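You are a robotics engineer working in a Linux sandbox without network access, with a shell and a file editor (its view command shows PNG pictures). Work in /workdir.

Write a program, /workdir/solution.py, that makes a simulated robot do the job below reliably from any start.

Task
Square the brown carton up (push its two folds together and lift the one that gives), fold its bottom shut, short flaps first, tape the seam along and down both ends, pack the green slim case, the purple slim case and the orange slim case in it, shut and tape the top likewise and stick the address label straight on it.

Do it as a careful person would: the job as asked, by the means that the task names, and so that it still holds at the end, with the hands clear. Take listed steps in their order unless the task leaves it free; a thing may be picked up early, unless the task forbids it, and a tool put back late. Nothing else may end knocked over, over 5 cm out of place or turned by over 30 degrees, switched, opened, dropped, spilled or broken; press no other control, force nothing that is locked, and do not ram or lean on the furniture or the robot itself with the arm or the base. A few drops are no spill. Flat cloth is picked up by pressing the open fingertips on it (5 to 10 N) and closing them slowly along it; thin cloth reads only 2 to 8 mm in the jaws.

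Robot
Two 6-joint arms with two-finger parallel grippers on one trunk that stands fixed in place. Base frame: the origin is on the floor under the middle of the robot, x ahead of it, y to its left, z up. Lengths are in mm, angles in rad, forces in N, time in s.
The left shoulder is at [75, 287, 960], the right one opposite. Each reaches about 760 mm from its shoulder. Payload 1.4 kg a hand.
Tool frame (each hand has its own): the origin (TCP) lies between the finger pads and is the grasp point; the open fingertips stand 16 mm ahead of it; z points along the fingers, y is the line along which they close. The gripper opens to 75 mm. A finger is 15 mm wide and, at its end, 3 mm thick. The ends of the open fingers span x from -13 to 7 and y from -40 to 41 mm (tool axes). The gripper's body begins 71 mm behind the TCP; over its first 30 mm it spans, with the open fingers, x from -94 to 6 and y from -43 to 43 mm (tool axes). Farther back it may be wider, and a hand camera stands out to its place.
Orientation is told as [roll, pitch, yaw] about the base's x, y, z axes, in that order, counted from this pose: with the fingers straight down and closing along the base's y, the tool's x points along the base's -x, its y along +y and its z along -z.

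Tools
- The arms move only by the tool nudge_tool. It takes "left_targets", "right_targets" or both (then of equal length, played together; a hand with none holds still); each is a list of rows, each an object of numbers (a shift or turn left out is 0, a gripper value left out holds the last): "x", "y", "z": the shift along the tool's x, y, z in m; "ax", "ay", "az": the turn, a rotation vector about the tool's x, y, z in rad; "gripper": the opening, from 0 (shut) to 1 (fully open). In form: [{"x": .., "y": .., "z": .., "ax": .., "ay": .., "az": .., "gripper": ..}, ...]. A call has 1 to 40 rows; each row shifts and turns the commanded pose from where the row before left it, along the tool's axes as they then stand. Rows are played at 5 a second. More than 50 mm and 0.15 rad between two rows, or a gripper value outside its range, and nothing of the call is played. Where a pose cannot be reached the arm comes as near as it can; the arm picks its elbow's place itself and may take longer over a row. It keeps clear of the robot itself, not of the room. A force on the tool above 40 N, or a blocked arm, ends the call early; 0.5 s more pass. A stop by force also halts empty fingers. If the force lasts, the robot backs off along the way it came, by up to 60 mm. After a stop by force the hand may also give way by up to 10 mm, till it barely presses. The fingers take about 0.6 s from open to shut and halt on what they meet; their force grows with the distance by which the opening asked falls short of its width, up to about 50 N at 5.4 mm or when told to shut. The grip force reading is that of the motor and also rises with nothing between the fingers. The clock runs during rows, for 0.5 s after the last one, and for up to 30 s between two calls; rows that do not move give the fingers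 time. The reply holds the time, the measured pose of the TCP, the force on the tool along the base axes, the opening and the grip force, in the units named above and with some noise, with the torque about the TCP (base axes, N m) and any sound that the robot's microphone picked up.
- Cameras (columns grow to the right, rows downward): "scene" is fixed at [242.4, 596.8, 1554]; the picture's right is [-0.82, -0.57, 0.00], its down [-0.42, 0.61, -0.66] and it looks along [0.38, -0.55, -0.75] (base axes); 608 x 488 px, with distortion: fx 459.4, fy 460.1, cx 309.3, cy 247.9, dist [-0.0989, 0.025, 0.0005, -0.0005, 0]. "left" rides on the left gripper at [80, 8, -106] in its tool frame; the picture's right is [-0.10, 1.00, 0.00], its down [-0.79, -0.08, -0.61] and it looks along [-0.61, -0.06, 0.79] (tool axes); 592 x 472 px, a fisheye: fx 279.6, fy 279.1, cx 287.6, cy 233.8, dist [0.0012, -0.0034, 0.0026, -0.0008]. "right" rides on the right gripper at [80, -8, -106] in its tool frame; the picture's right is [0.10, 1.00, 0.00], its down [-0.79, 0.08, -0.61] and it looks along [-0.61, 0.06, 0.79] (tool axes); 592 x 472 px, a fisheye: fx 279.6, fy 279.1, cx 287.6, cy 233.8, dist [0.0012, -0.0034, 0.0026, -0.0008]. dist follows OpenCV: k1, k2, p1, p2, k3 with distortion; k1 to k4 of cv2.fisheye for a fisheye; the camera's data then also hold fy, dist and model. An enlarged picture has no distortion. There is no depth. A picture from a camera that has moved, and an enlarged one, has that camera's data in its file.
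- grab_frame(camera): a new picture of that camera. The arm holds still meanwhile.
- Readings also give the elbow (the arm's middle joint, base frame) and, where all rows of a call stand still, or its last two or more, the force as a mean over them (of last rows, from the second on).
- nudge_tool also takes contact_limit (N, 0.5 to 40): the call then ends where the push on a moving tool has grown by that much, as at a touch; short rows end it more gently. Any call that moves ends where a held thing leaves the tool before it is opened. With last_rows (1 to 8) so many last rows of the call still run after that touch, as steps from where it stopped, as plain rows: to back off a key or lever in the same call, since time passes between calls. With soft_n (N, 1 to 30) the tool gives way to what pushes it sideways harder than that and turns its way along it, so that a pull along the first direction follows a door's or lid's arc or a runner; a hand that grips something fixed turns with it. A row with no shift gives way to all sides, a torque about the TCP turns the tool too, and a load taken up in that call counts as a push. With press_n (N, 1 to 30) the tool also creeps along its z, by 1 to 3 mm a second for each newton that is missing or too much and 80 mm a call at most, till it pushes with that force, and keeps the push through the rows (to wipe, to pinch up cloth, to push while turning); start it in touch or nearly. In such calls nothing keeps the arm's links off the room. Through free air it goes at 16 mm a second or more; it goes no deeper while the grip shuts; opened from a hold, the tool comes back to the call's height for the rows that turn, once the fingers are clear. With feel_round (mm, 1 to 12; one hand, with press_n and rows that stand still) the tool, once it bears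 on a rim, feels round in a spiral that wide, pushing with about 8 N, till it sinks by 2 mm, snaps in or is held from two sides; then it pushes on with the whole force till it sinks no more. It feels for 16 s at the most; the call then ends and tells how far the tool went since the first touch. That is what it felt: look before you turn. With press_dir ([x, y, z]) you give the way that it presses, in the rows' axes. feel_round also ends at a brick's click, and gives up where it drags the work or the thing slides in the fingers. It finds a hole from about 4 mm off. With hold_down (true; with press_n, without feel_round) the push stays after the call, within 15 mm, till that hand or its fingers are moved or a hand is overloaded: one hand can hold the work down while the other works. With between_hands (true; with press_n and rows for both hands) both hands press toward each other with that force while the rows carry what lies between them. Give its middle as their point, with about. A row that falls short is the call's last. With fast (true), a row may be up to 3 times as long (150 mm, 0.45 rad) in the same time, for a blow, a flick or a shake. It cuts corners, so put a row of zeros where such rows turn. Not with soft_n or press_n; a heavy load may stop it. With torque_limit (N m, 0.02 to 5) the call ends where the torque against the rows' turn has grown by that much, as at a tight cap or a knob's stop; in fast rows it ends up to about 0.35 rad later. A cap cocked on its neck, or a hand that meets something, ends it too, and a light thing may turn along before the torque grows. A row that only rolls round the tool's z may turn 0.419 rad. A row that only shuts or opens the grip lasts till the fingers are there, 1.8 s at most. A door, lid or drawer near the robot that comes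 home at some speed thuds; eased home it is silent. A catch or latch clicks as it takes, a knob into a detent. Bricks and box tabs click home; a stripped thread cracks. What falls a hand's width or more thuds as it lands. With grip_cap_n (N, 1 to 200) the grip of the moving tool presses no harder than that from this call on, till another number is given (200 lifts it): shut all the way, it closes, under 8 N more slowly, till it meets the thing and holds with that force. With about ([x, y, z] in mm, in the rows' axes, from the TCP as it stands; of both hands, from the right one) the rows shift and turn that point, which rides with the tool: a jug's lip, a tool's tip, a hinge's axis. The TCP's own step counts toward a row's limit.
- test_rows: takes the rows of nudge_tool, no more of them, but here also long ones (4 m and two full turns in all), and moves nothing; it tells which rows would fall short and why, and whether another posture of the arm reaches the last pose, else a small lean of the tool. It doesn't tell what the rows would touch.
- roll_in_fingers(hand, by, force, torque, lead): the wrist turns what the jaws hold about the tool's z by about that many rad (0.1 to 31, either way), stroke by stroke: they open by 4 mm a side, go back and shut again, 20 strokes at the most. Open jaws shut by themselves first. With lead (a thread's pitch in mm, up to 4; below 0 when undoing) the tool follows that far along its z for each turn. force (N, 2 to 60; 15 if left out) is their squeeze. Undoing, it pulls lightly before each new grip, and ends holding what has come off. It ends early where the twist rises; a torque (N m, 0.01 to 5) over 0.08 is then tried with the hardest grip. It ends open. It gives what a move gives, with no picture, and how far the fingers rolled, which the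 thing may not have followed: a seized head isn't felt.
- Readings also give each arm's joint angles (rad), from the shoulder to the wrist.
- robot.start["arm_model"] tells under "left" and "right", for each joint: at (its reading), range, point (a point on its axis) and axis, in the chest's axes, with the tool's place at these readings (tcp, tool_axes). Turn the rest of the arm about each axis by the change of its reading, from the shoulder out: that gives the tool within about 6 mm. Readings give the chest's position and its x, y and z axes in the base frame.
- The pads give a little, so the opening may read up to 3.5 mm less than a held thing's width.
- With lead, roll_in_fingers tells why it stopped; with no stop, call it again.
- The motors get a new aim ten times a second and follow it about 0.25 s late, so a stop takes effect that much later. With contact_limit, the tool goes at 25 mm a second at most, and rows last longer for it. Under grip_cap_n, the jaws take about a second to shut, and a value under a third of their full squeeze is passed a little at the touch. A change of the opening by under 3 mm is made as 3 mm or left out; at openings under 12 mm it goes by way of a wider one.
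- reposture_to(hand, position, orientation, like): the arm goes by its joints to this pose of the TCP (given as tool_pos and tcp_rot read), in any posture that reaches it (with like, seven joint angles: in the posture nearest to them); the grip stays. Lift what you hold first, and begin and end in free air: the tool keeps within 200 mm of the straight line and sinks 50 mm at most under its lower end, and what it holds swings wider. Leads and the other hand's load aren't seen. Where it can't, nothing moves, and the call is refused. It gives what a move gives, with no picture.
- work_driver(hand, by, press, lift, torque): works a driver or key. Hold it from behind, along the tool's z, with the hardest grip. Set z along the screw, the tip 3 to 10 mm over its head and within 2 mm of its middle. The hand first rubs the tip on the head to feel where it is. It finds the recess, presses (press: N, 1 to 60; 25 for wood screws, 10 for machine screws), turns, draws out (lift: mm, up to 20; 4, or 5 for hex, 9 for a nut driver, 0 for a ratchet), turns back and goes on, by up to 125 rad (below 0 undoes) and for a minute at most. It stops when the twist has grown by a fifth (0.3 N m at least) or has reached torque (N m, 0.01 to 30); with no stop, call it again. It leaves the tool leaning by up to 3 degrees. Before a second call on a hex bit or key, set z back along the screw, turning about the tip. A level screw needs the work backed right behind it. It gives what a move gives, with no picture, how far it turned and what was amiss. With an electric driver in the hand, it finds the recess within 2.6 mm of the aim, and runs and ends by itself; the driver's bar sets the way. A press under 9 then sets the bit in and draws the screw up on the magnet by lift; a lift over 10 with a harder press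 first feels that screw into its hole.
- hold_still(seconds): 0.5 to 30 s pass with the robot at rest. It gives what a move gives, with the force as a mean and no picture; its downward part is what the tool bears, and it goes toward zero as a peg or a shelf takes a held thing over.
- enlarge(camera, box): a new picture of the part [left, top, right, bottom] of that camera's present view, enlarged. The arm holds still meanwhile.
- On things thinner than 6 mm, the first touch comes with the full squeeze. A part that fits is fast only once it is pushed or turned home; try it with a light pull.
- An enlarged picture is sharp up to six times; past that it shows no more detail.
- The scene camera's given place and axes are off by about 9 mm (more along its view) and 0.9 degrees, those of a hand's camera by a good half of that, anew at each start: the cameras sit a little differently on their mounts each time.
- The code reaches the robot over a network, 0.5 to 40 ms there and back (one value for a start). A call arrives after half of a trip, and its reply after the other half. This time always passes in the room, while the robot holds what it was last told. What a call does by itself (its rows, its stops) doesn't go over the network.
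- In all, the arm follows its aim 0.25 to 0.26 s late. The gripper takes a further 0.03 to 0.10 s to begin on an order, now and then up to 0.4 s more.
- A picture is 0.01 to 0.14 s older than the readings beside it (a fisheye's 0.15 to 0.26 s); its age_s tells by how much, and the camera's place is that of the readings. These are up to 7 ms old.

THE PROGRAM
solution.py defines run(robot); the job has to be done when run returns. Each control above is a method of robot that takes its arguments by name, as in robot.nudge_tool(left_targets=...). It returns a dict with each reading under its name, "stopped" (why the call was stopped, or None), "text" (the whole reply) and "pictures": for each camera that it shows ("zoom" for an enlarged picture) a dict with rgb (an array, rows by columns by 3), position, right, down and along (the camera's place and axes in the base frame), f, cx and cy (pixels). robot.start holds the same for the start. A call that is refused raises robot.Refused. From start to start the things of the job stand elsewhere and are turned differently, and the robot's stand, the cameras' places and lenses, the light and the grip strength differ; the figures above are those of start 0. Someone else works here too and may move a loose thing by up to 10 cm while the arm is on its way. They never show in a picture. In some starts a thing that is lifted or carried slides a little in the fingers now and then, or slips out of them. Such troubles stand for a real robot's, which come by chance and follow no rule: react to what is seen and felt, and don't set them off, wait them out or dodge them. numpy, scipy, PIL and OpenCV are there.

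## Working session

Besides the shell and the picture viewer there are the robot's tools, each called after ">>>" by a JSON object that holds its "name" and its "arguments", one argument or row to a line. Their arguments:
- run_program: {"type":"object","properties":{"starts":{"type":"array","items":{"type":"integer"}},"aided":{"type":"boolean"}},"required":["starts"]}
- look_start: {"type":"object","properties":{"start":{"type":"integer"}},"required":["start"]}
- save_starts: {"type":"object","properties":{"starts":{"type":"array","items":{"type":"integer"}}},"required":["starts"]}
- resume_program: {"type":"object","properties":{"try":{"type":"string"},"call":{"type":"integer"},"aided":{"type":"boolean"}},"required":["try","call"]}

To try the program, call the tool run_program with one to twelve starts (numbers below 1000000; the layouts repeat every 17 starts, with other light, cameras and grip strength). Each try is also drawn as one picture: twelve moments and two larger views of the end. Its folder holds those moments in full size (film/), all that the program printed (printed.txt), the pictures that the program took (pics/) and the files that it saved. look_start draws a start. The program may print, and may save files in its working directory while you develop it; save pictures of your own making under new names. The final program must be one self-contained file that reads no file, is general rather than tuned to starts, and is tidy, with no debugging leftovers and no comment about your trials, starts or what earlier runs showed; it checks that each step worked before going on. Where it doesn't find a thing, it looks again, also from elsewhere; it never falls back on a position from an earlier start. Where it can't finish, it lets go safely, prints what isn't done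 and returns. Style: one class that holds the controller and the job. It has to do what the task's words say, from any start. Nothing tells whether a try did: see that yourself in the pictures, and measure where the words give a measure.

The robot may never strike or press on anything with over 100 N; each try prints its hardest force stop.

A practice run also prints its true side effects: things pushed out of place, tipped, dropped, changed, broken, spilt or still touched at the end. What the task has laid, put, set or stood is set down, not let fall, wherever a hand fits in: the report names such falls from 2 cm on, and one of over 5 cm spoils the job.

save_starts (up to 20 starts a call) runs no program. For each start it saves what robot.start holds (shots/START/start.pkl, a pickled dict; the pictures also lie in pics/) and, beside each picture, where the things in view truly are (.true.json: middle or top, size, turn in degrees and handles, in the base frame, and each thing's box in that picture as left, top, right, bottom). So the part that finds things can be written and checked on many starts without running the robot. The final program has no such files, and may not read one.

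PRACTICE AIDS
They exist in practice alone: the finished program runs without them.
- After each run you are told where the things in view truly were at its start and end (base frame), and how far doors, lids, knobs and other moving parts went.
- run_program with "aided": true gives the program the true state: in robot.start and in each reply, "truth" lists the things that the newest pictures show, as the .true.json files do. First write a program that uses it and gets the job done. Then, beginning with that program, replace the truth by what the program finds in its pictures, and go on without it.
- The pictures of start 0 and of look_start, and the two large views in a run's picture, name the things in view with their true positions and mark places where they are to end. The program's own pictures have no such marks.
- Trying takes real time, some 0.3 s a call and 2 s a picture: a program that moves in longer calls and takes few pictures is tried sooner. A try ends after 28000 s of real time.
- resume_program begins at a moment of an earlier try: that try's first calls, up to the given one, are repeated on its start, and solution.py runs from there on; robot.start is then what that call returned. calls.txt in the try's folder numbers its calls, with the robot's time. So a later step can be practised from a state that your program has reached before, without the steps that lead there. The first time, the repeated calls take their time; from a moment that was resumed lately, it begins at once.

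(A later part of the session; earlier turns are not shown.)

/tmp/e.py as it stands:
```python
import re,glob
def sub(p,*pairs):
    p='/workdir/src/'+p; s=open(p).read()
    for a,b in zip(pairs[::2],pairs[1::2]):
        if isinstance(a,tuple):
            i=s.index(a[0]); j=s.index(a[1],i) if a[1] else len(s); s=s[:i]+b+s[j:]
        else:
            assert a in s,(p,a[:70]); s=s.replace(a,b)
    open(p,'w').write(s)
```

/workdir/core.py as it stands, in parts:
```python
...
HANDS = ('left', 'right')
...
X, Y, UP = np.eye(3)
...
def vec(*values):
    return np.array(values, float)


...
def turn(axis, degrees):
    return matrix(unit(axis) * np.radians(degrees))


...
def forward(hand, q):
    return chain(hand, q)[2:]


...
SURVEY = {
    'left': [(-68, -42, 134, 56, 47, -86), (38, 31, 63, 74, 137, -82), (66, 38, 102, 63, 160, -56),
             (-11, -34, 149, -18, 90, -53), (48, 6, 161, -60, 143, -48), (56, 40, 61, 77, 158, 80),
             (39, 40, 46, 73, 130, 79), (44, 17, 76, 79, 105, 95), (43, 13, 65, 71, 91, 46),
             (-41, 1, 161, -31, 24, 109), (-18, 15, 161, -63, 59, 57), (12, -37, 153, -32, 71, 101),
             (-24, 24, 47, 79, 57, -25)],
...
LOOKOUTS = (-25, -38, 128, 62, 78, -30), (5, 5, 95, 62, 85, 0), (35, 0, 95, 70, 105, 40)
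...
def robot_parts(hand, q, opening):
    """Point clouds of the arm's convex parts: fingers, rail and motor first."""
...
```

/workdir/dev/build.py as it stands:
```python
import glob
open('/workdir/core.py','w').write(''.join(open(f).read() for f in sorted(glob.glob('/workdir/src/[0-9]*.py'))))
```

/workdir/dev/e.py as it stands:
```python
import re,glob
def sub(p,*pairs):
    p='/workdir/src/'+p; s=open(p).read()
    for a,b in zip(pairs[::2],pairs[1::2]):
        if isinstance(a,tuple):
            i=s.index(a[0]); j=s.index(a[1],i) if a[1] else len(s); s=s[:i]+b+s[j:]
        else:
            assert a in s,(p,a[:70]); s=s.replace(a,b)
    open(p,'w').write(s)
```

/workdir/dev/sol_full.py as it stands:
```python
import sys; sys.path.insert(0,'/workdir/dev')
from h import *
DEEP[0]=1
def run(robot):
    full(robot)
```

>>> {"name": "run_program", "arguments": {
  "starts": [25]
}}

```text
start 25: the program ran to its end; ended at 357 s after 222 calls; force stops 0; side effects: none; picture: runs/118_start25/film.png
truly, at the start (base frame, mm): brown carton middle [258.0, 387.0, 742.0], turned -76.0 degrees; green slim case middle [320.0, -18.0, 759.0], turned -43.0 degrees; brown carton inside top [215.0, 376.0, 828.0], turned -76.0 degrees; purple slim case middle [402.0, 20.0, 759.0], turned -39.0 degrees; orange slim case middle [565.0, 44.0, 759.0], turned 174.0 degrees; address label middle [470.0, 218.0, 815.0], turned -76.0 degrees; brown carton back wall middle [298.0, 222.0, 752.0], turned to 178.0 degrees (shut 90.0, open 0.0); brown carton left wall middle [252.0, 411.0, 749.0], turned to 2.0 degrees (shut 90.0, open 0.0); brown carton back bottom flap middle [207.0, 199.0, 752.0], turned to 0.0 degrees (shut 90.0, open 0.0); brown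 carton front bottom flap middle [167.0, 365.0, 742.0], turned to 0.0 degrees (shut 90.0, open 0.0); brown carton left bottom flap middle [165.0, 390.0, 749.0], turned to 0.0 degrees (shut 90.0, open 0.0); brown carton right bottom flap middle [217.0, 176.0, 745.0], turned to -0.0 degrees (shut 90.0, open 0.0); brown carton back top flap middle [389.0, 244.0, 752.0], turned to 0.0 degrees (shut 90.0, open 0.0); brown carton front top flap middle [349.0, 409.0, 742.0], turned to 0.0 degrees (shut 90.0, open 0.0); brown carton left top flap middle [340.0, 432.0, 749.0], turned to 0.0 degrees (shut 90.0, open 0.0); label feeder middle [496.0, 224.0, 777.0], turned -76.0 degrees
truly, at the end (base frame, mm): brown carton middle [258.0, 387.0, 742.0], turned -76.0 degrees; green slim case middle [320.0, -18.0, 759.0], turned -43.0 degrees; brown carton inside top [215.0, 376.0, 828.0], turned -76.0 degrees; purple slim case middle [402.0, 20.0, 759.0], turned -39.0 degrees; orange slim case middle [565.0, 44.0, 759.0], turned 174.0 degrees; address label middle [470.0, 218.0, 815.0], turned -76.0 degrees; brown carton left wall middle [252.0, 411.0, 749.0], turned to 2.0 degrees (shut 90.0, open 0.0); brown carton left bottom flap middle [165.0, 390.0, 749.0], turned to 0.0 degrees (shut 90.0, open 0.0); brown carton front bottom flap middle [167.0, 365.0, 742.0], turned to 0.0 degrees (shut 90.0, open 0.0); brown carton left top flap middle [340.0, 432.0, 749.0], turned to 0.0 degrees (shut 90.0, open 0.0); brown carton front top flap middle [349.0, 409.0, 742.0], turned to 0.0 degrees (shut 90.0, open 0.0); leaflet middle [490.0, 528.0, 873.0], turned -46.0 degrees; red tape gun middle [19.0, 613.0, 769.0], turned 50.0 degrees; brown carton back wall middle [298.0, 222.0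, 752.0], turned to 178.0 degrees (shut 90.0, open 0.0); brown carton back bottom flap middle [207.0, 199.0, 752.0], turned to 0.0 degrees (shut 90.0, open 0.0); brown carton back top flap middle [389.0, 244.0, 752.0], turned to 0.0 degrees (shut 90.0, open 0.0)
truly, parts that move: brown carton back wall turns from 90 (shut) to 0 (open) degrees: 178 at the start, 178 to 178 on the way, 178 at the end; brown carton left wall turns from 90 (shut) to 0 (open) degrees: 2 at the start, 2 to 2 on the way, 2 at the end; brown carton back bottom flap turns from 90 (shut) to 0 (open) degrees: 0 at the start, 0 to 0 on the way, 0 at the end; brown carton front bottom flap turns from 90 (shut) to 0 (open) degrees: 0 at the start, 0 to 0 on the way, 0 at the end; brown carton left bottom flap turns from 90 (shut) to 0 (open) degrees: 0 at the start, 0 to 0 on the way, 0 at the end; brown carton right bottom flap turns from 90 (shut) to 0 (open) degrees: -0 at the start, -0 to -0 on the way, -0 at the end; brown carton back top flap turns from 90 (shut) to 0 (open) degrees: 0 at the start, 0 to 0 on the way, 0 at the end; brown carton front top flap turns from 90 (shut) to 0 (open) degrees: 0 at the start, 0 to 0 on the way, 0 at the end
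Trouble: the arms were stopped: stopped in row 16 (right hand): the arm was blocked; the commanded pose is now the measured one.
Trouble: the arms were stopped: stopped in row 16 (right hand): the arm was blocked; the commanded pose is now the measured one.
Trouble in letting go: the arms were stopped: stopped in row 3 (right hand): the arm was blocked; the commanded pose is now the measured one.
Trouble: the arms were stopped: stopped in row 17 (right hand): the arm was blocked (forearm on something outside); the commanded pose is now the measured one.
Trouble: the arms were stopped: stopped in row 17 (right hand): the arm was blocked; the commanded pose is now the measured one.
Not done: calibrating the cameras, finding the things, squaring the carton up, shutting and taping the bottom, turning the carton over, packing the cases, shutting and taping the top, sticking the label on.
```

View /workdir/runs/118_start25/film.png

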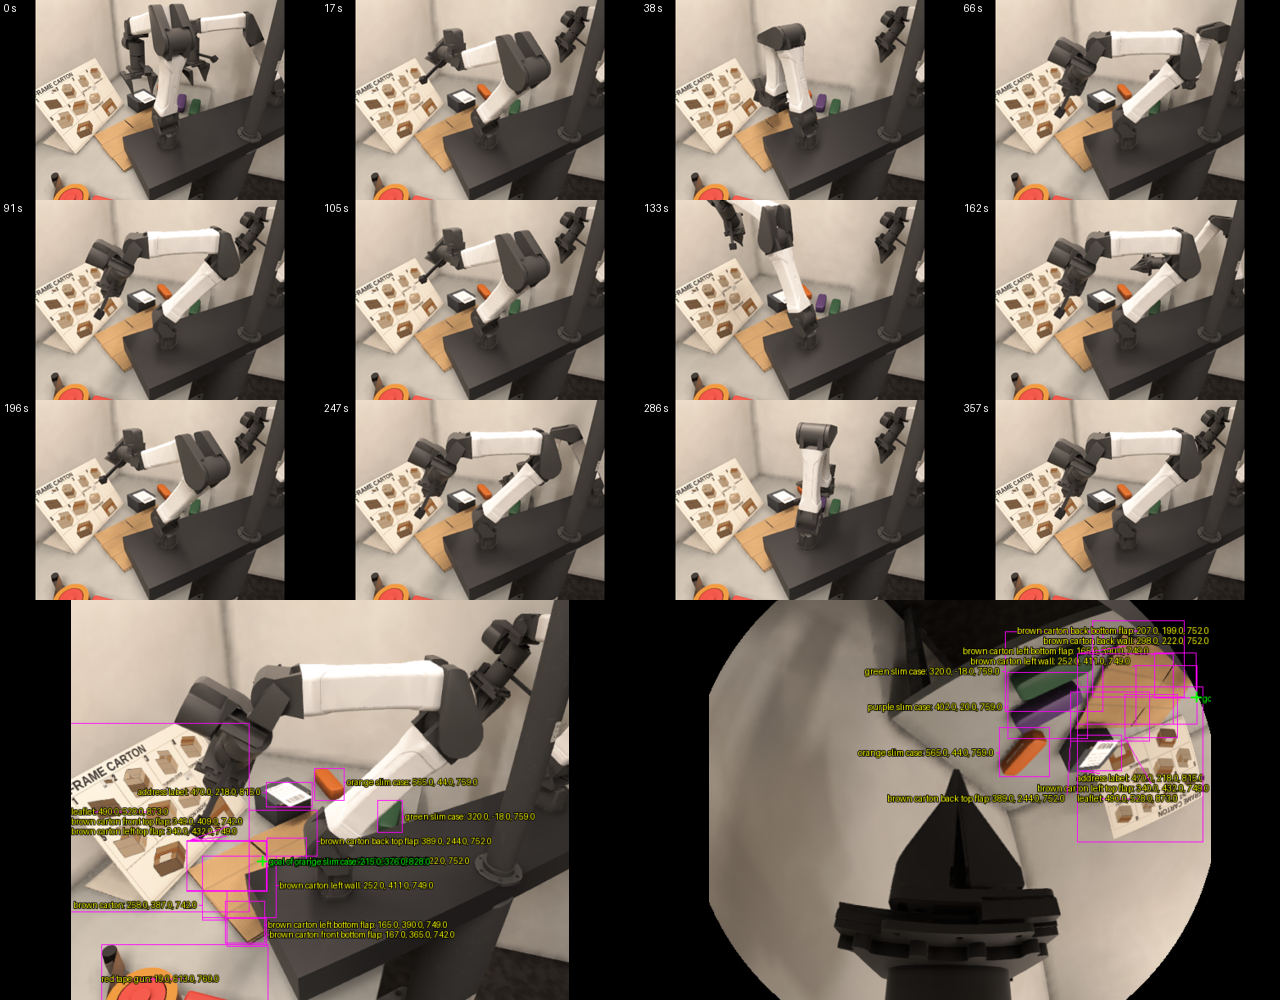

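```bash
cd /workdir; grep -n -i -E "stop|block" runs/118_start25/calls.txt | head; sed -n 28,50p runs/118_start25/calls.txt | cut -c1-150; cp solution.py dev/fallback118.py
```

```text
28 45.5 s grab_frame
29 49.2 s nudge_tool
30 50.0 s reposture_to
31 54.5 s nudge_tool
32 54.5 s grab_frame
33 57.0 s nudge_tool
34 57.0 s grab_frame
35 59.8 s nudge_tool
36 59.8 s grab_frame
37 61.7 s nudge_tool
38 61.7 s grab_frame
39 66.1 s nudge_tool
40 66.1 s grab_frame
41 68.0 s nudge_tool
42 68.0 s grab_frame
43 71.0 s nudge_tool
44 71.0 s grab_frame
45 74.9 s nudge_tool
46 74.9 s grab_frame
47 78.6 s nudge_tool
48 80.1 s hold_still
49 81.6 s nudge_tool
50 82.5 s nudge_tool
```

```bash
cd /workdir; cat > /tmp/sv.py <<'E'
import sys; sys.path.insert(0,'/workdir')
from core import *
np.set_printoptions(precision=0,suppress=True)
for h in HANDS:
    for i,d in enumerate(SURVEY[h]+list(LOOKOUTS)):
        q=np.radians(d); P=np.vstack(robot_parts(h,q,0)); p,R=forward(h,q)
        n=turn(UP,44)@vec(0,-1,0); a=turn(UP,44)@X
        print(h[0],i,d,p,'ymin/max',P[:,1].min().round(),P[:,1].max().round(),'zmin',P[:,2].min().round(),'right44 %.0f ahead44 %.0f'%((P@n).max(),(P@a).max()))
E
python3 /tmp/sv.py; python3 dev/lay2.py 8 2>&1 | tail -3; cat dev/lay2.py | head -30
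```

```text
l 0 (-68, -42, 134, 56, 47, -86) [ 213.  462. 1015.] ymin/max 96.0 531.0 zmin 903.0 right44 -52 ahead44 486
l 1 (38, 31, 63, 74, 137, -82) [ 493.  154. 1076.] ymin/max -50.0 346.0 zmin 908.0 right44 350 ahead44 478
l 2 (66, 38, 102, 63, 160, -56) [347.  71. 940.] ymin/max -133.0 342.0 zmin 863.0 right44 269 ahead44 316
l 3 (-11, -34, 149, -18, 90, -53) [ 402.  402. 1074.] ymin/max 221.0 478.0 zmin 907.0 right44 42 ahead44 585
l 4 (48, 6, 161, -60, 143, -48) [370. 184. 926.] ymin/max 68.0 336.0 zmin 888.0 right44 172 ahead44 410
l 5 (56, 40, 61, 77, 158, 80) [421.  12. 998.] ymin/max -174.0 343.0 zmin 904.0 right44 370 ahead44 328
l 6 (39, 40, 46, 73, 130, 79) [ 498.   40. 1022.] ymin/max -78.0 346.0 zmin 904.0 right44 387 ahead44 423
l 7 (44, 17, 76, 79, 105, 95) [ 336.   34. 1017.] ymin/max -68.0 342.0 zmin 916.0 right44 287 ahead44 346
l 8 (43, 13, 65, 71, 91, 46) [ 336.    3. 1105.] ymin/max -24.0 341.0 zmin 920.0 right44 279 ahead44 343
l 9 (-41, 1, 161, -31, 24, 109) [356. 333. 952.] ymin/max 257.0 516.0 zmin 869.0 right44 25 ahead44 559
l 10 (-18, 15, 161, -63, 59, 57) [417. 293. 876.] ymin/max 225.0 429.0 zmin 855.0 right44 96 ahead44 565
l 11 (12, -37, 153, -32, 71, 101) [ 356.  140. 1148.] ymin/max 104.0 384.0 zmin 905.0 right44 164 ahead44 434
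l 12 (-24, 24, 47, 79, 57, -25) [ 471.  401. 1124.] ymin/max 252.0 522.0 zmin 913.0 right44 71 ahead44 709
l 13 (-25, -38, 128, 62, 78, -30) [231. 365. 997.] ymin/max 182.0 429.0 zmin 906.0 right44 -31 ahead44 486
l 14 (5, 5, 95, 62, 85, 0) [384. 257. 998.] ymin/max 213.0 350.0 zmin 926.0 right44 165 ahead44 551
l 15 (35, 0, 95, 70, 105, 40) [ 314.  141. 1020.] ymin/max 46.0 348.0 zmin 930.0 right44 218 ahead44 402
r 0 (0, -25, 116, 66, 75, 0) [ 266. -257. 1022.] ymin/max -352.0 -232.0 zmin 911.0 right44 478 ahead44 72
r 1 (52, 46, 61, 57, 149, -70) [ 486.  -21. 1006.] ymin/max -342.0 181.0 zmin 905.0 right44 370 ahead44 420
r 2 (66, 32, 49, 78, 160, -20) [ 368.   -4. 1158.] ymin/max -340.0 190.0 zmin 907.0 right44 305 ahead44 330
r 3 (43, -26, 107, 42, 94, -68) [ 335. -115. 1152.] ymin/max -425.0 -60.0 zmin 911.0 right44 413 ahead44 176
r 4 (3, -26, 104, 50, 55, -87) [ 372. -224. 1160.] ymin/max -397.0 -179.0 zmin 910.0 right44 528 ahead44 128
r 5 (59, 27, 145, -78, 142, -88) [388. -60. 950.] ymin/max -342.0 29.0 zmin 902.0 right44 334 ahead44 255
r 6 (46, 34, 137, -66, 103, -76) [451.  -9. 877.] ymin/max -344.0 46.0 zmin 851.0 right44 404 ahead44 335
r 7 (-10, -37, 149, -3, 61, -32) [ 382. -296. 1024.] ymin/max -411.0 -221.0 zmin 905.0 right44 493 ahead44 86
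r 8 (48, 16, 135, -63, 77, 82) [ 329.  118. 1030.] ymin/max -339.0 135.0 zmin 918.0 right44 305 ahead44 335
r 9 (-12, -1, 115, 70, 17, 72) [ 335. -183. 1098.] ymin/max -411.0 -166.0 zmin 929.0 right44 577 ahead44 128
r 10 (40, 30, 54, 73, 75, 92) [ 371.   73. 1069.] ymin/max -345.0 101.0 zmin 910.0 right44 339 ahead44 360
r 11 (60, 14, 85, 60, 112, 107) [ 298.   65. 1014.] ymin/max -339.0 144.0 zmin 918.0 right44 304 ahead44 291
r 12 (55, 57, 43, 59, 148, 44) [467.  63. 933.] ymin/max -341.0 226.0 zmin 900.0 right44 310 ahead44 453
r 13 (-25, -38, 128, 62, 78, -30) [ 231. -365.  997.] ymin/max -431.0 -180.0 zmin 904.0 right44 491 ahead44 -17
r 14 (5, 5, 95, 62, 85, 0) [ 384. -257.  998.] ymin/max -350.0 -213.0 zmin 926.0 right44 549 ahead44 182
r 15 (35, 0, 95, 70, 105, 40) [ 314. -141. 1020.] ymin/max -347.0 -47.0 zmin 930.0 right44 397 ahead44 228
from core import *
import json,sys
ks=[int(a) for a in sys.argv[1:]]; S=.42; tiles=[]
for k in ks:
    T={t['name']:t for f in('scene','left','right') for t in json.load(open(f'/workdir/shots/{k}/pics/000_{f}.true.json'))['things']}
    import pickle; st=pickle.load(open(f'/workdir/shots/{k}/start.pkl','rb')); sh=st['pictures']['scene']
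    sh=dict(sh,place=np.array(sh['position']),axes=np.c_[sh['right'],sh['down'],sh['along']],stretch=0,camera='scene')
    g=plane(vec(500,80,745),-Y,-X,560,380,1/S); im=np.dstack([sample(sh,sh['rgb'][:,:,c].astype(np.float32),g) for c in(2,1,0)]).astype(np.uint8).copy()
    P=lambda p:(int((640-p[1])*S),int((880-p[0])*S))
    for v in range(200,900,100): cv2.line(im,P((v,640)),P((v,625)),(0,255,255)); cv2.putText(im,str(v),P((v,620)),0,.3,(0,255,255))
    for v in range(-400,700,200): cv2.putText(im,str(v),P((130,v+20)),0,.3,(0,255,255))
    cv2.putText(im,str(k),(200,20),0,.7,(0,0,255),2); tiles.append(im)
while len(tiles)%3: tiles.append(tiles[0]*0)
cv2.imwrite('/workdir/dev/a.png',np.vstack([np.hstack(tiles[i:i+3]) for i in range(0,len(tiles),3)]))
```

```bash
cd /workdir/dev; python3 - <<'E'
from e import *
sub('1_vision.py','(-12, -1, 115, 70, 17, 72)','(12, -1, 115, 70, 17, 72)','(3, -26, 104, 50, 55, -87)','(12, -26, 104, 50, 55, -87)','(5, 5, 95, 62, 85, 0)','(14, 5, 95, 62, 88, 0)')
E
cd /workdir; python3 dev/build.py; python3 /tmp/sv.py | grep -E "^r (4|9|14) "; sed -i 's/DEEP\[0\]=1/DEEP[0]=0/' dev/sol_full.py; cp dev/sol_full.py solution.py
```

```text
r 4 (12, -26, 104, 50, 55, -87) [ 356. -176. 1160.] ymin/max -375.0 -142.0 zmin 911.0 right44 500 ahead44 149
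r 9 (12, -1, 115, 70, 17, 72) [ 263.  -82. 1098.] ymin/max -352.0 -65.0 zmin 929.0 right44 479 ahead44 160
r 14 (14, 5, 95, 62, 88, 0) [ 376. -215.  998.] ymin/max -345.0 -158.0 zmin 926.0 right44 498 ahead44 215
```

>>> {"name": "run_program", "arguments": {
  "starts": [51,52,53,54,55,56,57,58,60,66],
  "aided": true
}}

```text
start 51: the program ran to its end; ended at 2052 s after 1400 calls; force stops 0; side effects: none; picture: runs/119_start51/film.png
truly, at the start (base frame, mm): brown carton middle [535.0, 235.0, 742.0], turned -90.0 degrees; green slim case middle [399.0, -202.0, 759.0], turned -61.0 degrees; brown carton inside top [490.0, 235.0, 828.0], turned -90.0 degrees; purple slim case middle [501.0, -175.0, 759.0], turned -90.0 degrees; orange slim case middle [604.0, -195.0, 759.0], turned 71.0 degrees; address label middle [705.0, -180.0, 815.0], turned -90.0 degrees; brown carton back bottom flap middle [441.0, 65.0, 752.0], turned to 0.0 degrees (shut 90.0, open 0.0); brown carton front bottom flap middle [441.0, 235.0, 742.0], turned to 0.0 degrees (shut 90.0, open 0.0); brown carton left bottom flap middle [445.0, 260.0, 749.0], turned to 0.0 degrees (shut 90.0, open 0.0); brown carton right bottom flap middle [445.0, 40.0, 745.0], turned to -0.0 degrees (shut 90.0, open 0.0); brown carton back wall middle [535.0, 65.0, 752.0], turned to 178.0 degrees (shut 90.0, open 0.0); brown carton left wall middle [535.0, 260.0, 749.0], turned to 2.0 degrees (shut 90.0, open 0.0); label feeder middle [731.0, -180.0, 777.0], turned -90.0 degrees; brown carton back top flap middle [629.0, 65.0, 752.0], turned to 0.0 degrees (shut 90.0, open 0.0); brown carton left top flap middle [625.0, 260.0, 749.0], turned to 0.0 degrees (shut 90.0, open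 0.0); brown carton front top flap middle [629.0, 235.0, 742.0], turned to 0.0 degrees (shut 90.0, open 0.0)
truly, at the end (base frame, mm): brown carton middle [391.0, 138.0, 792.0], turned 32.0 degrees; address label middle [705.0, -180.0, 815.0], turned -90.0 degrees; brown carton left top flap middle [378.0, 28.0, 839.0], turned to 90.0 degrees (shut 90.0, open 0.0); brown carton left wall middle [341.0, 5.0, 792.0], turned to 90.2 degrees (shut 90.0, open 0.0); brown carton back top flap middle [459.0, 27.0, 843.0], turned to 89.9 degrees (shut 90.0, open 0.0); brown carton back wall middle [481.0, -10.0, 792.0], turned to 89.8 degrees (shut 90.0, open 0.0); brown carton front top flap middle [413.0, 102.0, 843.0], turned to 90.3 degrees (shut 90.0, open 0.0); red tape gun middle [558.0, 488.0, 769.0], turned 13.0 degrees
truly, parts that move: brown carton back bottom flap turns from 90 (shut) to 0 (open) degrees: 0 at the start, -7 to 90.3 on the way, 90 at the end; brown carton front bottom flap turns from 90 (shut) to 0 (open) degrees: 0 at the start, -7 to 90.3 on the way, 90 at the end; brown carton left bottom flap turns from 90 (shut) to 0 (open) degrees: 0 at the start, -0.6 to 115.2 on the way, 89.7 at the end; brown carton right bottom flap turns from 90 (shut) to 0 (open) degrees: -0 at the start, -0 to 122 on the way, 89.7 at the end; brown carton back wall turns from 90 (shut) to 0 (open) degrees: 178 at the start, 45.2 to 178 on the way, 89.8 at the end; brown carton left wall turns from 90 (shut) to 0 (open) degrees: 2 at the start, 2 to 134.8 on the way, 90.2 at the end; brown carton back top flap turns from 90 (shut) to 0 (open) degrees: 0 at the start, -6.1 to 90.2 on the way, 89.9 at the end; brown carton left top flap turns from 90 (shut) to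 0 (open) degrees: 0 at the start, -5 to 119.7 on the way, 90 at the end
Trouble: the tape did not take.
Trouble: the tape did not take.
Trouble: the tape has a gap.
Trouble: the hand did not get down round the purple case.
Trouble: the hand did not get down round the purple case.
Trouble: the tape has a gap.
Trouble: the tape did not take.
Trouble: the tape did not take.
Trouble: the tape did not take.
Not done: shutting and taping the top, sticking the label on.

start 52: the program ran to its end; ended at 1966 s after 1296 calls; force stops 0; side effects: none; picture: runs/119_start52/film.png
truly, at the start (base frame, mm): brown carton middle [450.0, 197.0, 742.0], turned -86.0 degrees; green slim case middle [240.0, -240.0, 759.0], turned -87.0 degrees; brown carton inside top [405.0, 193.0, 828.0], turned -86.0 degrees; purple slim case middle [324.0, -247.0, 759.0], turned -86.0 degrees; orange slim case middle [419.0, -191.0, 759.0], turned -74.0 degrees; address label middle [542.0, -197.0, 815.0], turned -119.0 degrees; brown carton back bottom flap middle [369.0, 20.0, 752.0], turned to 0.0 degrees (shut 90.0, open 0.0); brown carton front bottom flap middle [356.0, 190.0, 742.0], turned to 0.0 degrees (shut 90.0, open 0.0); label feeder middle [565.0, -210.0, 777.0], turned -119.0 degrees; brown carton left bottom flap middle [358.0, 215.0, 749.0], turned to 0.0 degrees (shut 90.0, open 0.0); brown carton right bottom flap middle [375.0, -4.0, 745.0], turned to -0.0 degrees (shut 90.0, open 0.0); brown carton back wall middle [462.0, 27.0, 752.0], turned to 178.0 degrees (shut 90.0, open 0.0); brown carton left wall middle [448.0, 222.0, 749.0], turned to 2.0 degrees (shut 90.0, open 0.0); brown carton back top flap middle [556.0, 34.0, 752.0],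 turned to 0.0 degrees (shut 90.0, open 0.0); brown carton left top flap middle [537.0, 229.0, 749.0], turned to 0.0 degrees (shut 90.0, open 0.0); brown carton front top flap middle [543.0, 204.0, 742.0], turned to 0.0 degrees (shut 90.0, open 0.0)
truly, at the end (base frame, mm): brown carton middle [350.0, 125.0, 792.0], turned 20.0 degrees; address label middle [542.0, -197.0, 815.0], turned -119.0 degrees; brown carton left top flap middle [316.0, 20.0, 839.0], turned to 90.0 degrees (shut 90.0, open 0.0); brown carton back top flap middle [396.0, 3.0, 843.0], turned to 90.2 degrees (shut 90.0, open 0.0); brown carton left wall middle [276.0, 5.0, 792.0], turned to 89.8 degrees (shut 90.0, open 0.0); brown carton back wall middle [411.0, -38.0, 792.0], turned to 90.2 degrees (shut 90.0, open 0.0); red tape gun middle [510.0, 441.0, 769.0], turned 19.0 degrees; label feeder middle [565.0, -210.0, 777.0], turned -119.0 degrees; brown carton front top flap middle [365.0, 85.0, 843.0], turned to 90.2 degrees (shut 90.0, open 0.0); brown carton right top flap middle [445.0, 67.0, 839.0], turned to 90.0 degrees (shut 90.0, open 0.0)
truly, parts that move: brown carton back bottom flap turns from 90 (shut) to 0 (open) degrees: 0 at the start, -6.1 to 90.3 on the way, 90 at the end; brown carton front bottom flap turns from 90 (shut) to 0 (open) degrees: 0 at the start, -5.7 to 90.3 on the way, 90 at the end; brown carton left bottom flap turns from 90 (shut) to 0 (open) degrees: 0 at the start, -0.7 to 113.1 on the way, 89.7 at the end; brown carton right bottom flap turns from 90 (shut) to 0 (open) degrees: -0 at the start, -0.1 to 120.4 on the way, 89.7 at the end; brown carton back wall turns from 90 (shut) to 0 (open) degrees: 178 at the start, 45 to 178 on the way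, 90.2 at the end; brown carton left wall turns from 90 (shut) to 0 (open) degrees: 2 at the start, 2 to 135 on the way, 89.8 at the end; brown carton back top flap turns from 90 (shut) to 0 (open) degrees: 0 at the start, -5.8 to 90.3 on the way, 90.2 at the end; brown carton left top flap turns from 90 (shut) to 0 (open) degrees: 0 at the start, -0.2 to 116.4 on the way, 90 at the end
Trouble: the tape has a gap.
Trouble: the tape has a gap.
Trouble: the arms were stopped: stopped in row 6 (left hand): the held thing left the tool; the commanded pose is now the measured one.
Trouble: the tape has a gap.
Not done: shutting and taping the top, sticking the label on.

start 53: the program ran to its end; ended at 984 s after 611 calls; force stops 0; side effects: none; picture: runs/119_start53/film.png
truly, at the start (base frame, mm): brown carton middle [356.0, 221.0, 742.0], turned -66.0 degrees; green slim case middle [278.0, -229.0, 759.0], turned -87.0 degrees; brown carton inside top [316.0, 202.0, 828.0], turned -66.0 degrees; purple slim case middle [351.0, -175.0, 759.0], turned -90.0 degrees; orange slim case middle [428.0, -169.0, 759.0], turned 81.0 degrees; address label middle [542.0, -159.0, 815.0], turned -107.0 degrees; brown carton back bottom flap middle [340.0, 27.0, 752.0], turned to 0.0 degrees (shut 90.0, open 0.0); brown carton front bottom flap middle [271.0, 182.0, 742.0], turned to 0.0 degrees (shut 90.0, open 0.0); brown carton back wall middle [426.0, 66.0, 752.0], turned to 178.0 degrees (shut 90.0, open 0.0); brown carton left bottom flap middle [264.0, 206.0, 749.0], turned to 0.0 degrees (shut 90.0, open 0.0); brown carton left wall middle [346.0, 243.0, 749.0], turned to 2.0 degrees (shut 90.0, open 0.0); brown carton back top flap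 middle [512.0, 104.0, 752.0], turned to 0.0 degrees (shut 90.0, open 0.0); brown carton front top flap middle [442.0, 259.0, 742.0], turned to 0.0 degrees (shut 90.0, open 0.0); brown carton left top flap middle [428.0, 280.0, 749.0], turned to 0.0 degrees (shut 90.0, open 0.0); label feeder middle [566.0, -167.0, 777.0], turned -107.0 degrees; leaflet middle [690.0, 188.0, 873.0], turned -84.0 degrees
truly, at the end (base frame, mm): brown carton middle [332.0, 146.0, 876.0], turned -152.0 degrees; green slim case middle [278.0, -229.0, 759.0], turned -87.0 degrees; brown carton inside top [373.0, 70.0, 921.0], turned -152.0 degrees; purple slim case middle [351.0, -175.0, 759.0], turned -90.0 degrees; orange slim case middle [428.0, -169.0, 759.0], turned 81.0 degrees; address label middle [542.0, -159.0, 815.0], turned -107.0 degrees; brown carton right wall middle [275.0, 17.0, 876.0], turned to 90.9 degrees (shut 90.0, open 0.0); brown carton right bottom flap middle [313.0, 38.0, 923.0], turned to 90.0 degrees (shut 90.0, open 0.0); brown carton back wall middle [416.0, -6.0, 876.0], turned to 89.1 degrees (shut 90.0, open 0.0); brown carton back bottom flap middle [396.0, 32.0, 927.0], turned to 90.1 degrees (shut 90.0, open 0.0); brown carton right top flap middle [276.0, 18.0, 787.0], turned to 1.1 degrees (shut 90.0, open 0.0); red tape gun middle [421.0, 497.0, 769.0], turned -3.0 degrees; brown carton back top flap middle [416.0, -6.0, 783.0], turned to -0.5 degrees (shut 90.0, open 0.0); brown carton front bottom flap middle [352.0, 108.0, 927.0], turned to 90.3 degrees (shut 90.0, open 0.0); label feeder middle [566.0, -167.0, 777.0], turned -107.0 degrees; brown carton left bottom flap middle [435.0, 102.0, 923.0], turned to 90.0 degrees (shut 90.0, open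 0.0)
truly, parts that move: brown carton back bottom flap turns from 90 (shut) to 0 (open) degrees: 0 at the start, -5.2 to 90.3 on the way, 90.1 at the end; brown carton front bottom flap turns from 90 (shut) to 0 (open) degrees: 0 at the start, -5.7 to 90.3 on the way, 90.3 at the end; brown carton back wall turns from 90 (shut) to 0 (open) degrees: 178 at the start, 45 to 178 on the way, 89.1 at the end; brown carton left bottom flap turns from 90 (shut) to 0 (open) degrees: 0 at the start, -0.8 to 114.6 on the way, 90 at the end; brown carton left wall turns from 90 (shut) to 0 (open) degrees: 2 at the start, 2 to 135 on the way, 90.9 at the end; brown carton back top flap turns from 90 (shut) to 0 (open) degrees: 0 at the start, -1.3 to 7.7 on the way, -0.5 at the end; brown carton front top flap turns from 90 (shut) to 0 (open) degrees: 0 at the start, -2.3 to 3 on the way, 1.9 at the end; brown carton left top flap turns from 90 (shut) to 0 (open) degrees: 0 at the start, 0 to 0.1 on the way, 0.1 at the end
Trouble: the arms were stopped: stopped in row 3 (left hand): the arm was blocked; the commanded pose is now the measured one.
Trouble: a thing kept moving.
Trouble: the arms were stopped: stopped in row 2 (left hand): the arm was blocked; the commanded pose is now the measured one.
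Trouble: the arms were stopped: stopped in row 3 (left hand): the arm was blocked; the commanded pose is now the measured one.
Not done: shutting and taping the bottom, turning the carton over, packing the cases, shutting and taping the top, sticking the label on.

start 54: the program ran to its end; ended at 1263 s after 818 calls; force stops 0; side effects: none; picture: runs/119_start54/film.png
truly, at the start (base frame, mm): brown carton middle [466.0, 136.0, 742.0], turned -83.0 degrees; green slim case middle [365.0, -257.0, 759.0], turned -88.0 degrees; brown carton inside top [422.0, 130.0, 828.0], turned -83.0 degrees; purple slim case middle [467.0, -264.0, 759.0], turned -88.0 degrees; orange slim case middle [626.0, -216.0, 759.0], turned 99.0 degrees; address label middle [720.0, -280.0, 815.0], turned -88.0 degrees; brown carton front bottom flap middle [373.0, 124.0, 742.0], turned to 0.0 degrees (shut 90.0, open 0.0); brown carton left bottom flap middle [374.0, 150.0, 749.0], turned to 0.0 degrees (shut 90.0, open 0.0); brown carton back bottom flap middle [393.0, -44.0, 752.0], turned to 0.0 degrees (shut 90.0, open 0.0); brown carton right bottom flap middle [400.0, -69.0, 745.0], turned to -0.0 degrees (shut 90.0, open 0.0); brown carton left wall middle [463.0, 161.0, 749.0], turned to 2.0 degrees (shut 90.0, open 0.0); brown carton back wall middle [487.0, -33.0, 752.0], turned to 178.0 degrees (shut 90.0, open 0.0); brown carton left top flap middle [552.0, 172.0, 749.0], turned to 0.0 degrees (shut 90.0, open 0.0); brown carton front top flap middle [559.0, 147.0, 742.0], turned to 0.0 degrees (shut 90.0, open 0.0); brown carton back top flap middle [580.0, -22.0, 752.0], turned to 0.0 degrees (shut 90.0, open 0.0)
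truly, at the end (base frame, mm): brown carton middle [382.0, 132.0, 876.0], turned -153.0 degrees; green slim case middle [365.0, -257.0, 759.0], turned -88.0 degrees; brown carton inside top [421.0, 55.0, 921.0], turned -153.0 degrees; purple slim case middle [467.0, -264.0, 759.0], turned -88.0 degrees; orange slim case middle [626.0, -216.0, 759.0], turned 99.0 degrees; address label middle [720.0, -280.0, 815.0], turned -88.0 degrees; brown carton right wall middle [322.0, 3.0, 876.0], turned to 89.6 degrees (shut 90.0, open 0.0); brown carton right bottom flap middle [360.0, 23.0, 923.0], turned to 90.0 degrees (shut 90.0, open 0.0); brown carton back bottom flap middle [441.0, 16.0, 927.0], turned to 89.8 degrees (shut 90.0, open 0.0); brown carton back wall middle [460.0, -23.0, 876.0], turned to 90.4 degrees (shut 90.0, open 0.0); brown carton right top flap middle [322.0, 4.0, 787.0], turned to 1.1 degrees (shut 90.0, open 0.0); brown carton back top flap middle [460.0, -22.0, 783.0], turned to 1.2 degrees (shut 90.0, open 0.0); brown carton front bottom flap middle [401.0, 94.0, 927.0], turned to 90.2 degrees (shut 90.0, open 0.0); red tape gun middle [506.0, 393.0, 769.0], turned 16.0 degrees; brown carton left bottom flap middle [482.0, 86.0, 923.0], turned to 90.0 degrees (shut 90.0, open 0.0); brown carton front top flap middle [382.0, 132.0, 783.0], turned to 0.0 degrees (shut 90.0, open 0.0)
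truly, parts that move: brown carton front bottom flap turns from 90 (shut) to 0 (open) degrees: 0 at the start, -6.2 to 90.3 on the way, 90.2 at the end; brown carton left bottom flap turns from 90 (shut) to 0 (open) degrees: 0 at the start, -0.7 to 113.9 on the way, 90 at the end; brown carton back bottom flap turns from 90 (shut) to 0 (open) degrees: 0 at the start, -5.5 to 90.3 on the way, 89.8 at the end; brown carton right bottom flap turns from 90 (shut) to 0 (open) degrees: -0 at the start, -0 to 121.5 on the way, 90 at the end; brown carton left wall turns from 90 (shut) to 0 (open) degrees: 2 at the start, 2 to 135 on the way, 89.6 at the end; brown carton back wall turns from 90 (shut) to 0 (open) degrees: 178 at the start, 45 to 178 on the way, 90.4 at the end; brown carton left top flap turns from 90 (shut) to 0 (open) degrees: 0 at the start, 0 to 0 on the way, 0 at the end; brown carton front top flap turns from 90 (shut) to 0 (open) degrees: 0 at the start, -3 to 2.8 on the way, 0 at the end
Trouble: the tape has a gap.
Trouble: the tape has a gap.
Trouble: the tape has a gap.
Trouble: the tape did not take.
Not done: shutting and taping the bottom, turning the carton over, packing the cases, shutting and taping the top, sticking the label on.

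start 55: the program ran to its end; ended at 1345 s after 897 calls; force stops 0; side effects: none; picture: runs/119_start55/film.png
truly, at the start (base frame, mm): brown carton middle [435.0, 235.0, 742.0], turned -90.0 degrees; green slim case middle [317.0, -175.0, 759.0], turned -90.0 degrees; brown carton inside top [390.0, 235.0, 828.0], turned -90.0 degrees; purple slim case middle [401.0, -175.0, 759.0], turned -90.0 degrees; orange slim case middle [485.0, -175.0, 759.0], turned -90.0 degrees; address label middle [605.0, -180.0, 815.0], turned -90.0 degrees; brown carton back bottom flap middle [341.0, 65.0, 752.0], turned to 0.0 degrees (shut 90.0, open 0.0); brown carton right bottom flap middle [345.0, 40.0, 745.0], turned to -0.0 degrees (shut 90.0, open 0.0); brown carton back wall middle [435.0, 65.0, 752.0], turned to 178.0 degrees (shut 90.0, open 0.0); brown carton front bottom flap middle [341.0, 235.0, 742.0], turned to 0.0 degrees (shut 90.0, open 0.0); brown carton left bottom flap middle [345.0, 260.0, 749.0], turned to 0.0 degrees (shut 90.0, open 0.0); brown carton left wall middle [435.0, 260.0, 749.0], turned to 2.0 degrees (shut 90.0, open 0.0); brown carton back top flap middle [529.0, 65.0, 752.0], turned to 0.0 degrees (shut 90.0, open 0.0); brown carton front top flap middle [529.0, 235.0, 742.0], turned to 0.0 degrees (shut 90.0, open 0.0); brown carton left top flap middle [525.0, 260.0, 749.0], turned to 0.0 degrees (shut 90.0, open 0.0); label feeder middle [631.0, -180.0, 777.0], turned -90.0 degrees
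truly, at the end (base frame, mm): brown carton middle [345.0, 133.0, 876.0], turned -156.0 degrees; green slim case middle [317.0, -175.0, 759.0], turned -90.0 degrees; brown carton inside top [380.0, 54.0, 921.0], turned -156.0 degrees; purple slim case middle [401.0, -175.0, 759.0], turned -90.0 degrees; orange slim case middle [485.0, -175.0, 759.0], turned -90.0 degrees; address label middle [605.0, -180.0, 815.0], turned -90.0 degrees; brown carton right wall middle [278.0, 9.0, 876.0], turned to 90.1 degrees (shut 90.0, open 0.0); brown carton right bottom flap middle [317.0, 26.0, 923.0], turned to 89.9 degrees (shut 90.0, open 0.0); brown carton back wall middle [416.0, -25.0, 876.0], turned to 89.9 degrees (shut 90.0, open 0.0); brown carton back bottom flap middle [398.0, 14.0, 927.0], turned to 90.1 degrees (shut 90.0, open 0.0); brown carton right top flap middle [279.0, 9.0, 787.0], turned to 1.0 degrees (shut 90.0, open 0.0); brown carton back top flap middle [415.0, -25.0, 783.0], turned to 0.3 degrees (shut 90.0, open 0.0); brown carton front bottom flap middle [363.0, 94.0, 927.0], turned to 90.2 degrees (shut 90.0, open 0.0); red tape gun middle [468.0, 483.0, 769.0], turned 11.0 degrees; brown carton left bottom flap middle [443.0, 81.0, 923.0], turned to 89.9 degrees (shut 90.0, open 0.0); brown carton front top flap middle [345.0, 133.0, 783.0], turned to 0.7 degrees (shut 90.0, open 0.0)
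truly, parts that move: brown carton back bottom flap turns from 90 (shut) to 0 (open) degrees: 0 at the start, -6.5 to 90.3 on the way, 90.1 at the end; brown carton right bottom flap turns from 90 (shut) to 0 (open) degrees: -0 at the start, -0 to 124 on the way, 89.9 at the end; brown carton back wall turns from 90 (shut) to 0 (open) degrees: 178 at the start, 45.1 to 178 on the way, 89.9 at the end; brown carton front bottom flap turns from 90 (shut) to 0 (open) degrees: 0 at the start, -6.2 to 90.3 on the way, 90.2 at the end; brown carton left bottom flap turns from 90 (shut) to 0 (open) degrees: 0 at the start, -0.3 to 116.6 on the way, 89.9 at the end; brown carton left wall turns from 90 (shut) to 0 (open) degrees: 2 at the start, 2 to 134.9 on the way, 90.1 at the end; brown carton back top flap turns from 90 (shut) to 0 (open) degrees: 0 at the start, -1 to 8.5 on the way, 0.3 at the end; brown carton front top flap turns from 90 (shut) to 0 (open) degrees: 0 at the start, -1.8 to 4.8 on the way, 0.7 at the end
Trouble: the tape has a gap.
Trouble: the tape has a gap.
Trouble: the tape has a gap.
Trouble: the tape has a gap.
Not done: shutting and taping the bottom, turning the carton over, packing the cases, shutting and taping the top, sticking the label on.

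start 56: the program ran to its end; ended at 1262 s after 831 calls; force stops 0; side effects: none; picture: runs/119_start56/film.png
truly, at the start (base frame, mm): brown carton middle [489.0, 241.0, 742.0], turned -98.0 degrees; green slim case middle [329.0, -151.0, 759.0], turned -91.0 degrees; brown carton inside top [445.0, 247.0, 828.0], turned -98.0 degrees; purple slim case middle [409.0, -195.0, 759.0], turned -92.0 degrees; orange slim case middle [487.0, -153.0, 759.0], turned -88.0 degrees; address label middle [595.0, -196.0, 815.0], turned -56.0 degrees; brown carton left bottom flap middle [403.0, 278.0, 749.0], turned to 0.0 degrees (shut 90.0, open 0.0); brown carton front bottom flap middle [396.0, 254.0, 742.0], turned to 0.0 degrees (shut 90.0, open 0.0); brown carton back bottom flap middle [373.0, 85.0, 752.0], turned to 0.0 degrees (shut 90.0, open 0.0); brown carton left wall middle [492.0, 266.0, 749.0], turned to 2.0 degrees (shut 90.0, open 0.0); brown carton right bottom flap middle [374.0, 60.0, 745.0], turned to -0.0 degrees (shut 90.0, open 0.0); brown carton back wall middle [466.0, 73.0, 752.0], turned to 178.0 degrees (shut 90.0, open 0.0); brown carton right wall middle [463.0, 48.0, 745.0], turned to 2.0 degrees (shut 90.0, open 0.0); brown carton left top flap middle [581.0, 255.0, 749.0], turned to 0.0 degrees (shut 90.0, open 0.0); brown carton front top flap middle [582.0, 229.0, 742.0], turned to 0.0 degrees (shut 90.0, open 0.0); label feeder middle [616.0, -181.0, 777.0], turned -56.0 degrees
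truly, at the end (base frame, mm): brown carton middle [353.0, 134.0, 876.0], turned -157.0 degrees; green slim case middle [329.0, -151.0, 759.0], turned -91.0 degrees; brown carton inside top [387.0, 54.0, 921.0], turned -157.0 degrees; purple slim case middle [409.0, -195.0, 759.0], turned -92.0 degrees; orange slim case middle [485.0, -157.0, 759.0], turned -88.0 degrees; address label middle [595.0, -196.0, 815.0], turned -56.0 degrees; brown carton right wall middle [284.0, 10.0, 876.0], turned to 89.8 degrees (shut 90.0, open 0.0); brown carton right bottom flap middle [324.0, 27.0, 923.0], turned to 90.0 degrees (shut 90.0, open 0.0); brown carton back wall middle [421.0, -26.0, 876.0], turned to 90.2 degrees (shut 90.0, open 0.0); brown carton back bottom flap middle [404.0, 13.0, 927.0], turned to 89.8 degrees (shut 90.0, open 0.0); brown carton right top flap middle [285.0, 10.0, 787.0], turned to 1.0 degrees (shut 90.0, open 0.0); brown carton back top flap middle [420.0, -26.0, 783.0], turned to 1.2 degrees (shut 90.0, open 0.0); brown carton front bottom flap middle [370.0, 94.0, 927.0], turned to 90.2 degrees (shut 90.0, open 0.0); red tape gun middle [486.0, 510.0, 769.0], turned 17.0 degrees; brown carton left bottom flap middle [450.0, 80.0, 923.0], turned to 90.0 degrees (shut 90.0, open 0.0); brown carton front top flap middle [353.0, 134.0, 783.0], turned to -0.8 degrees (shut 90.0, open 0.0)
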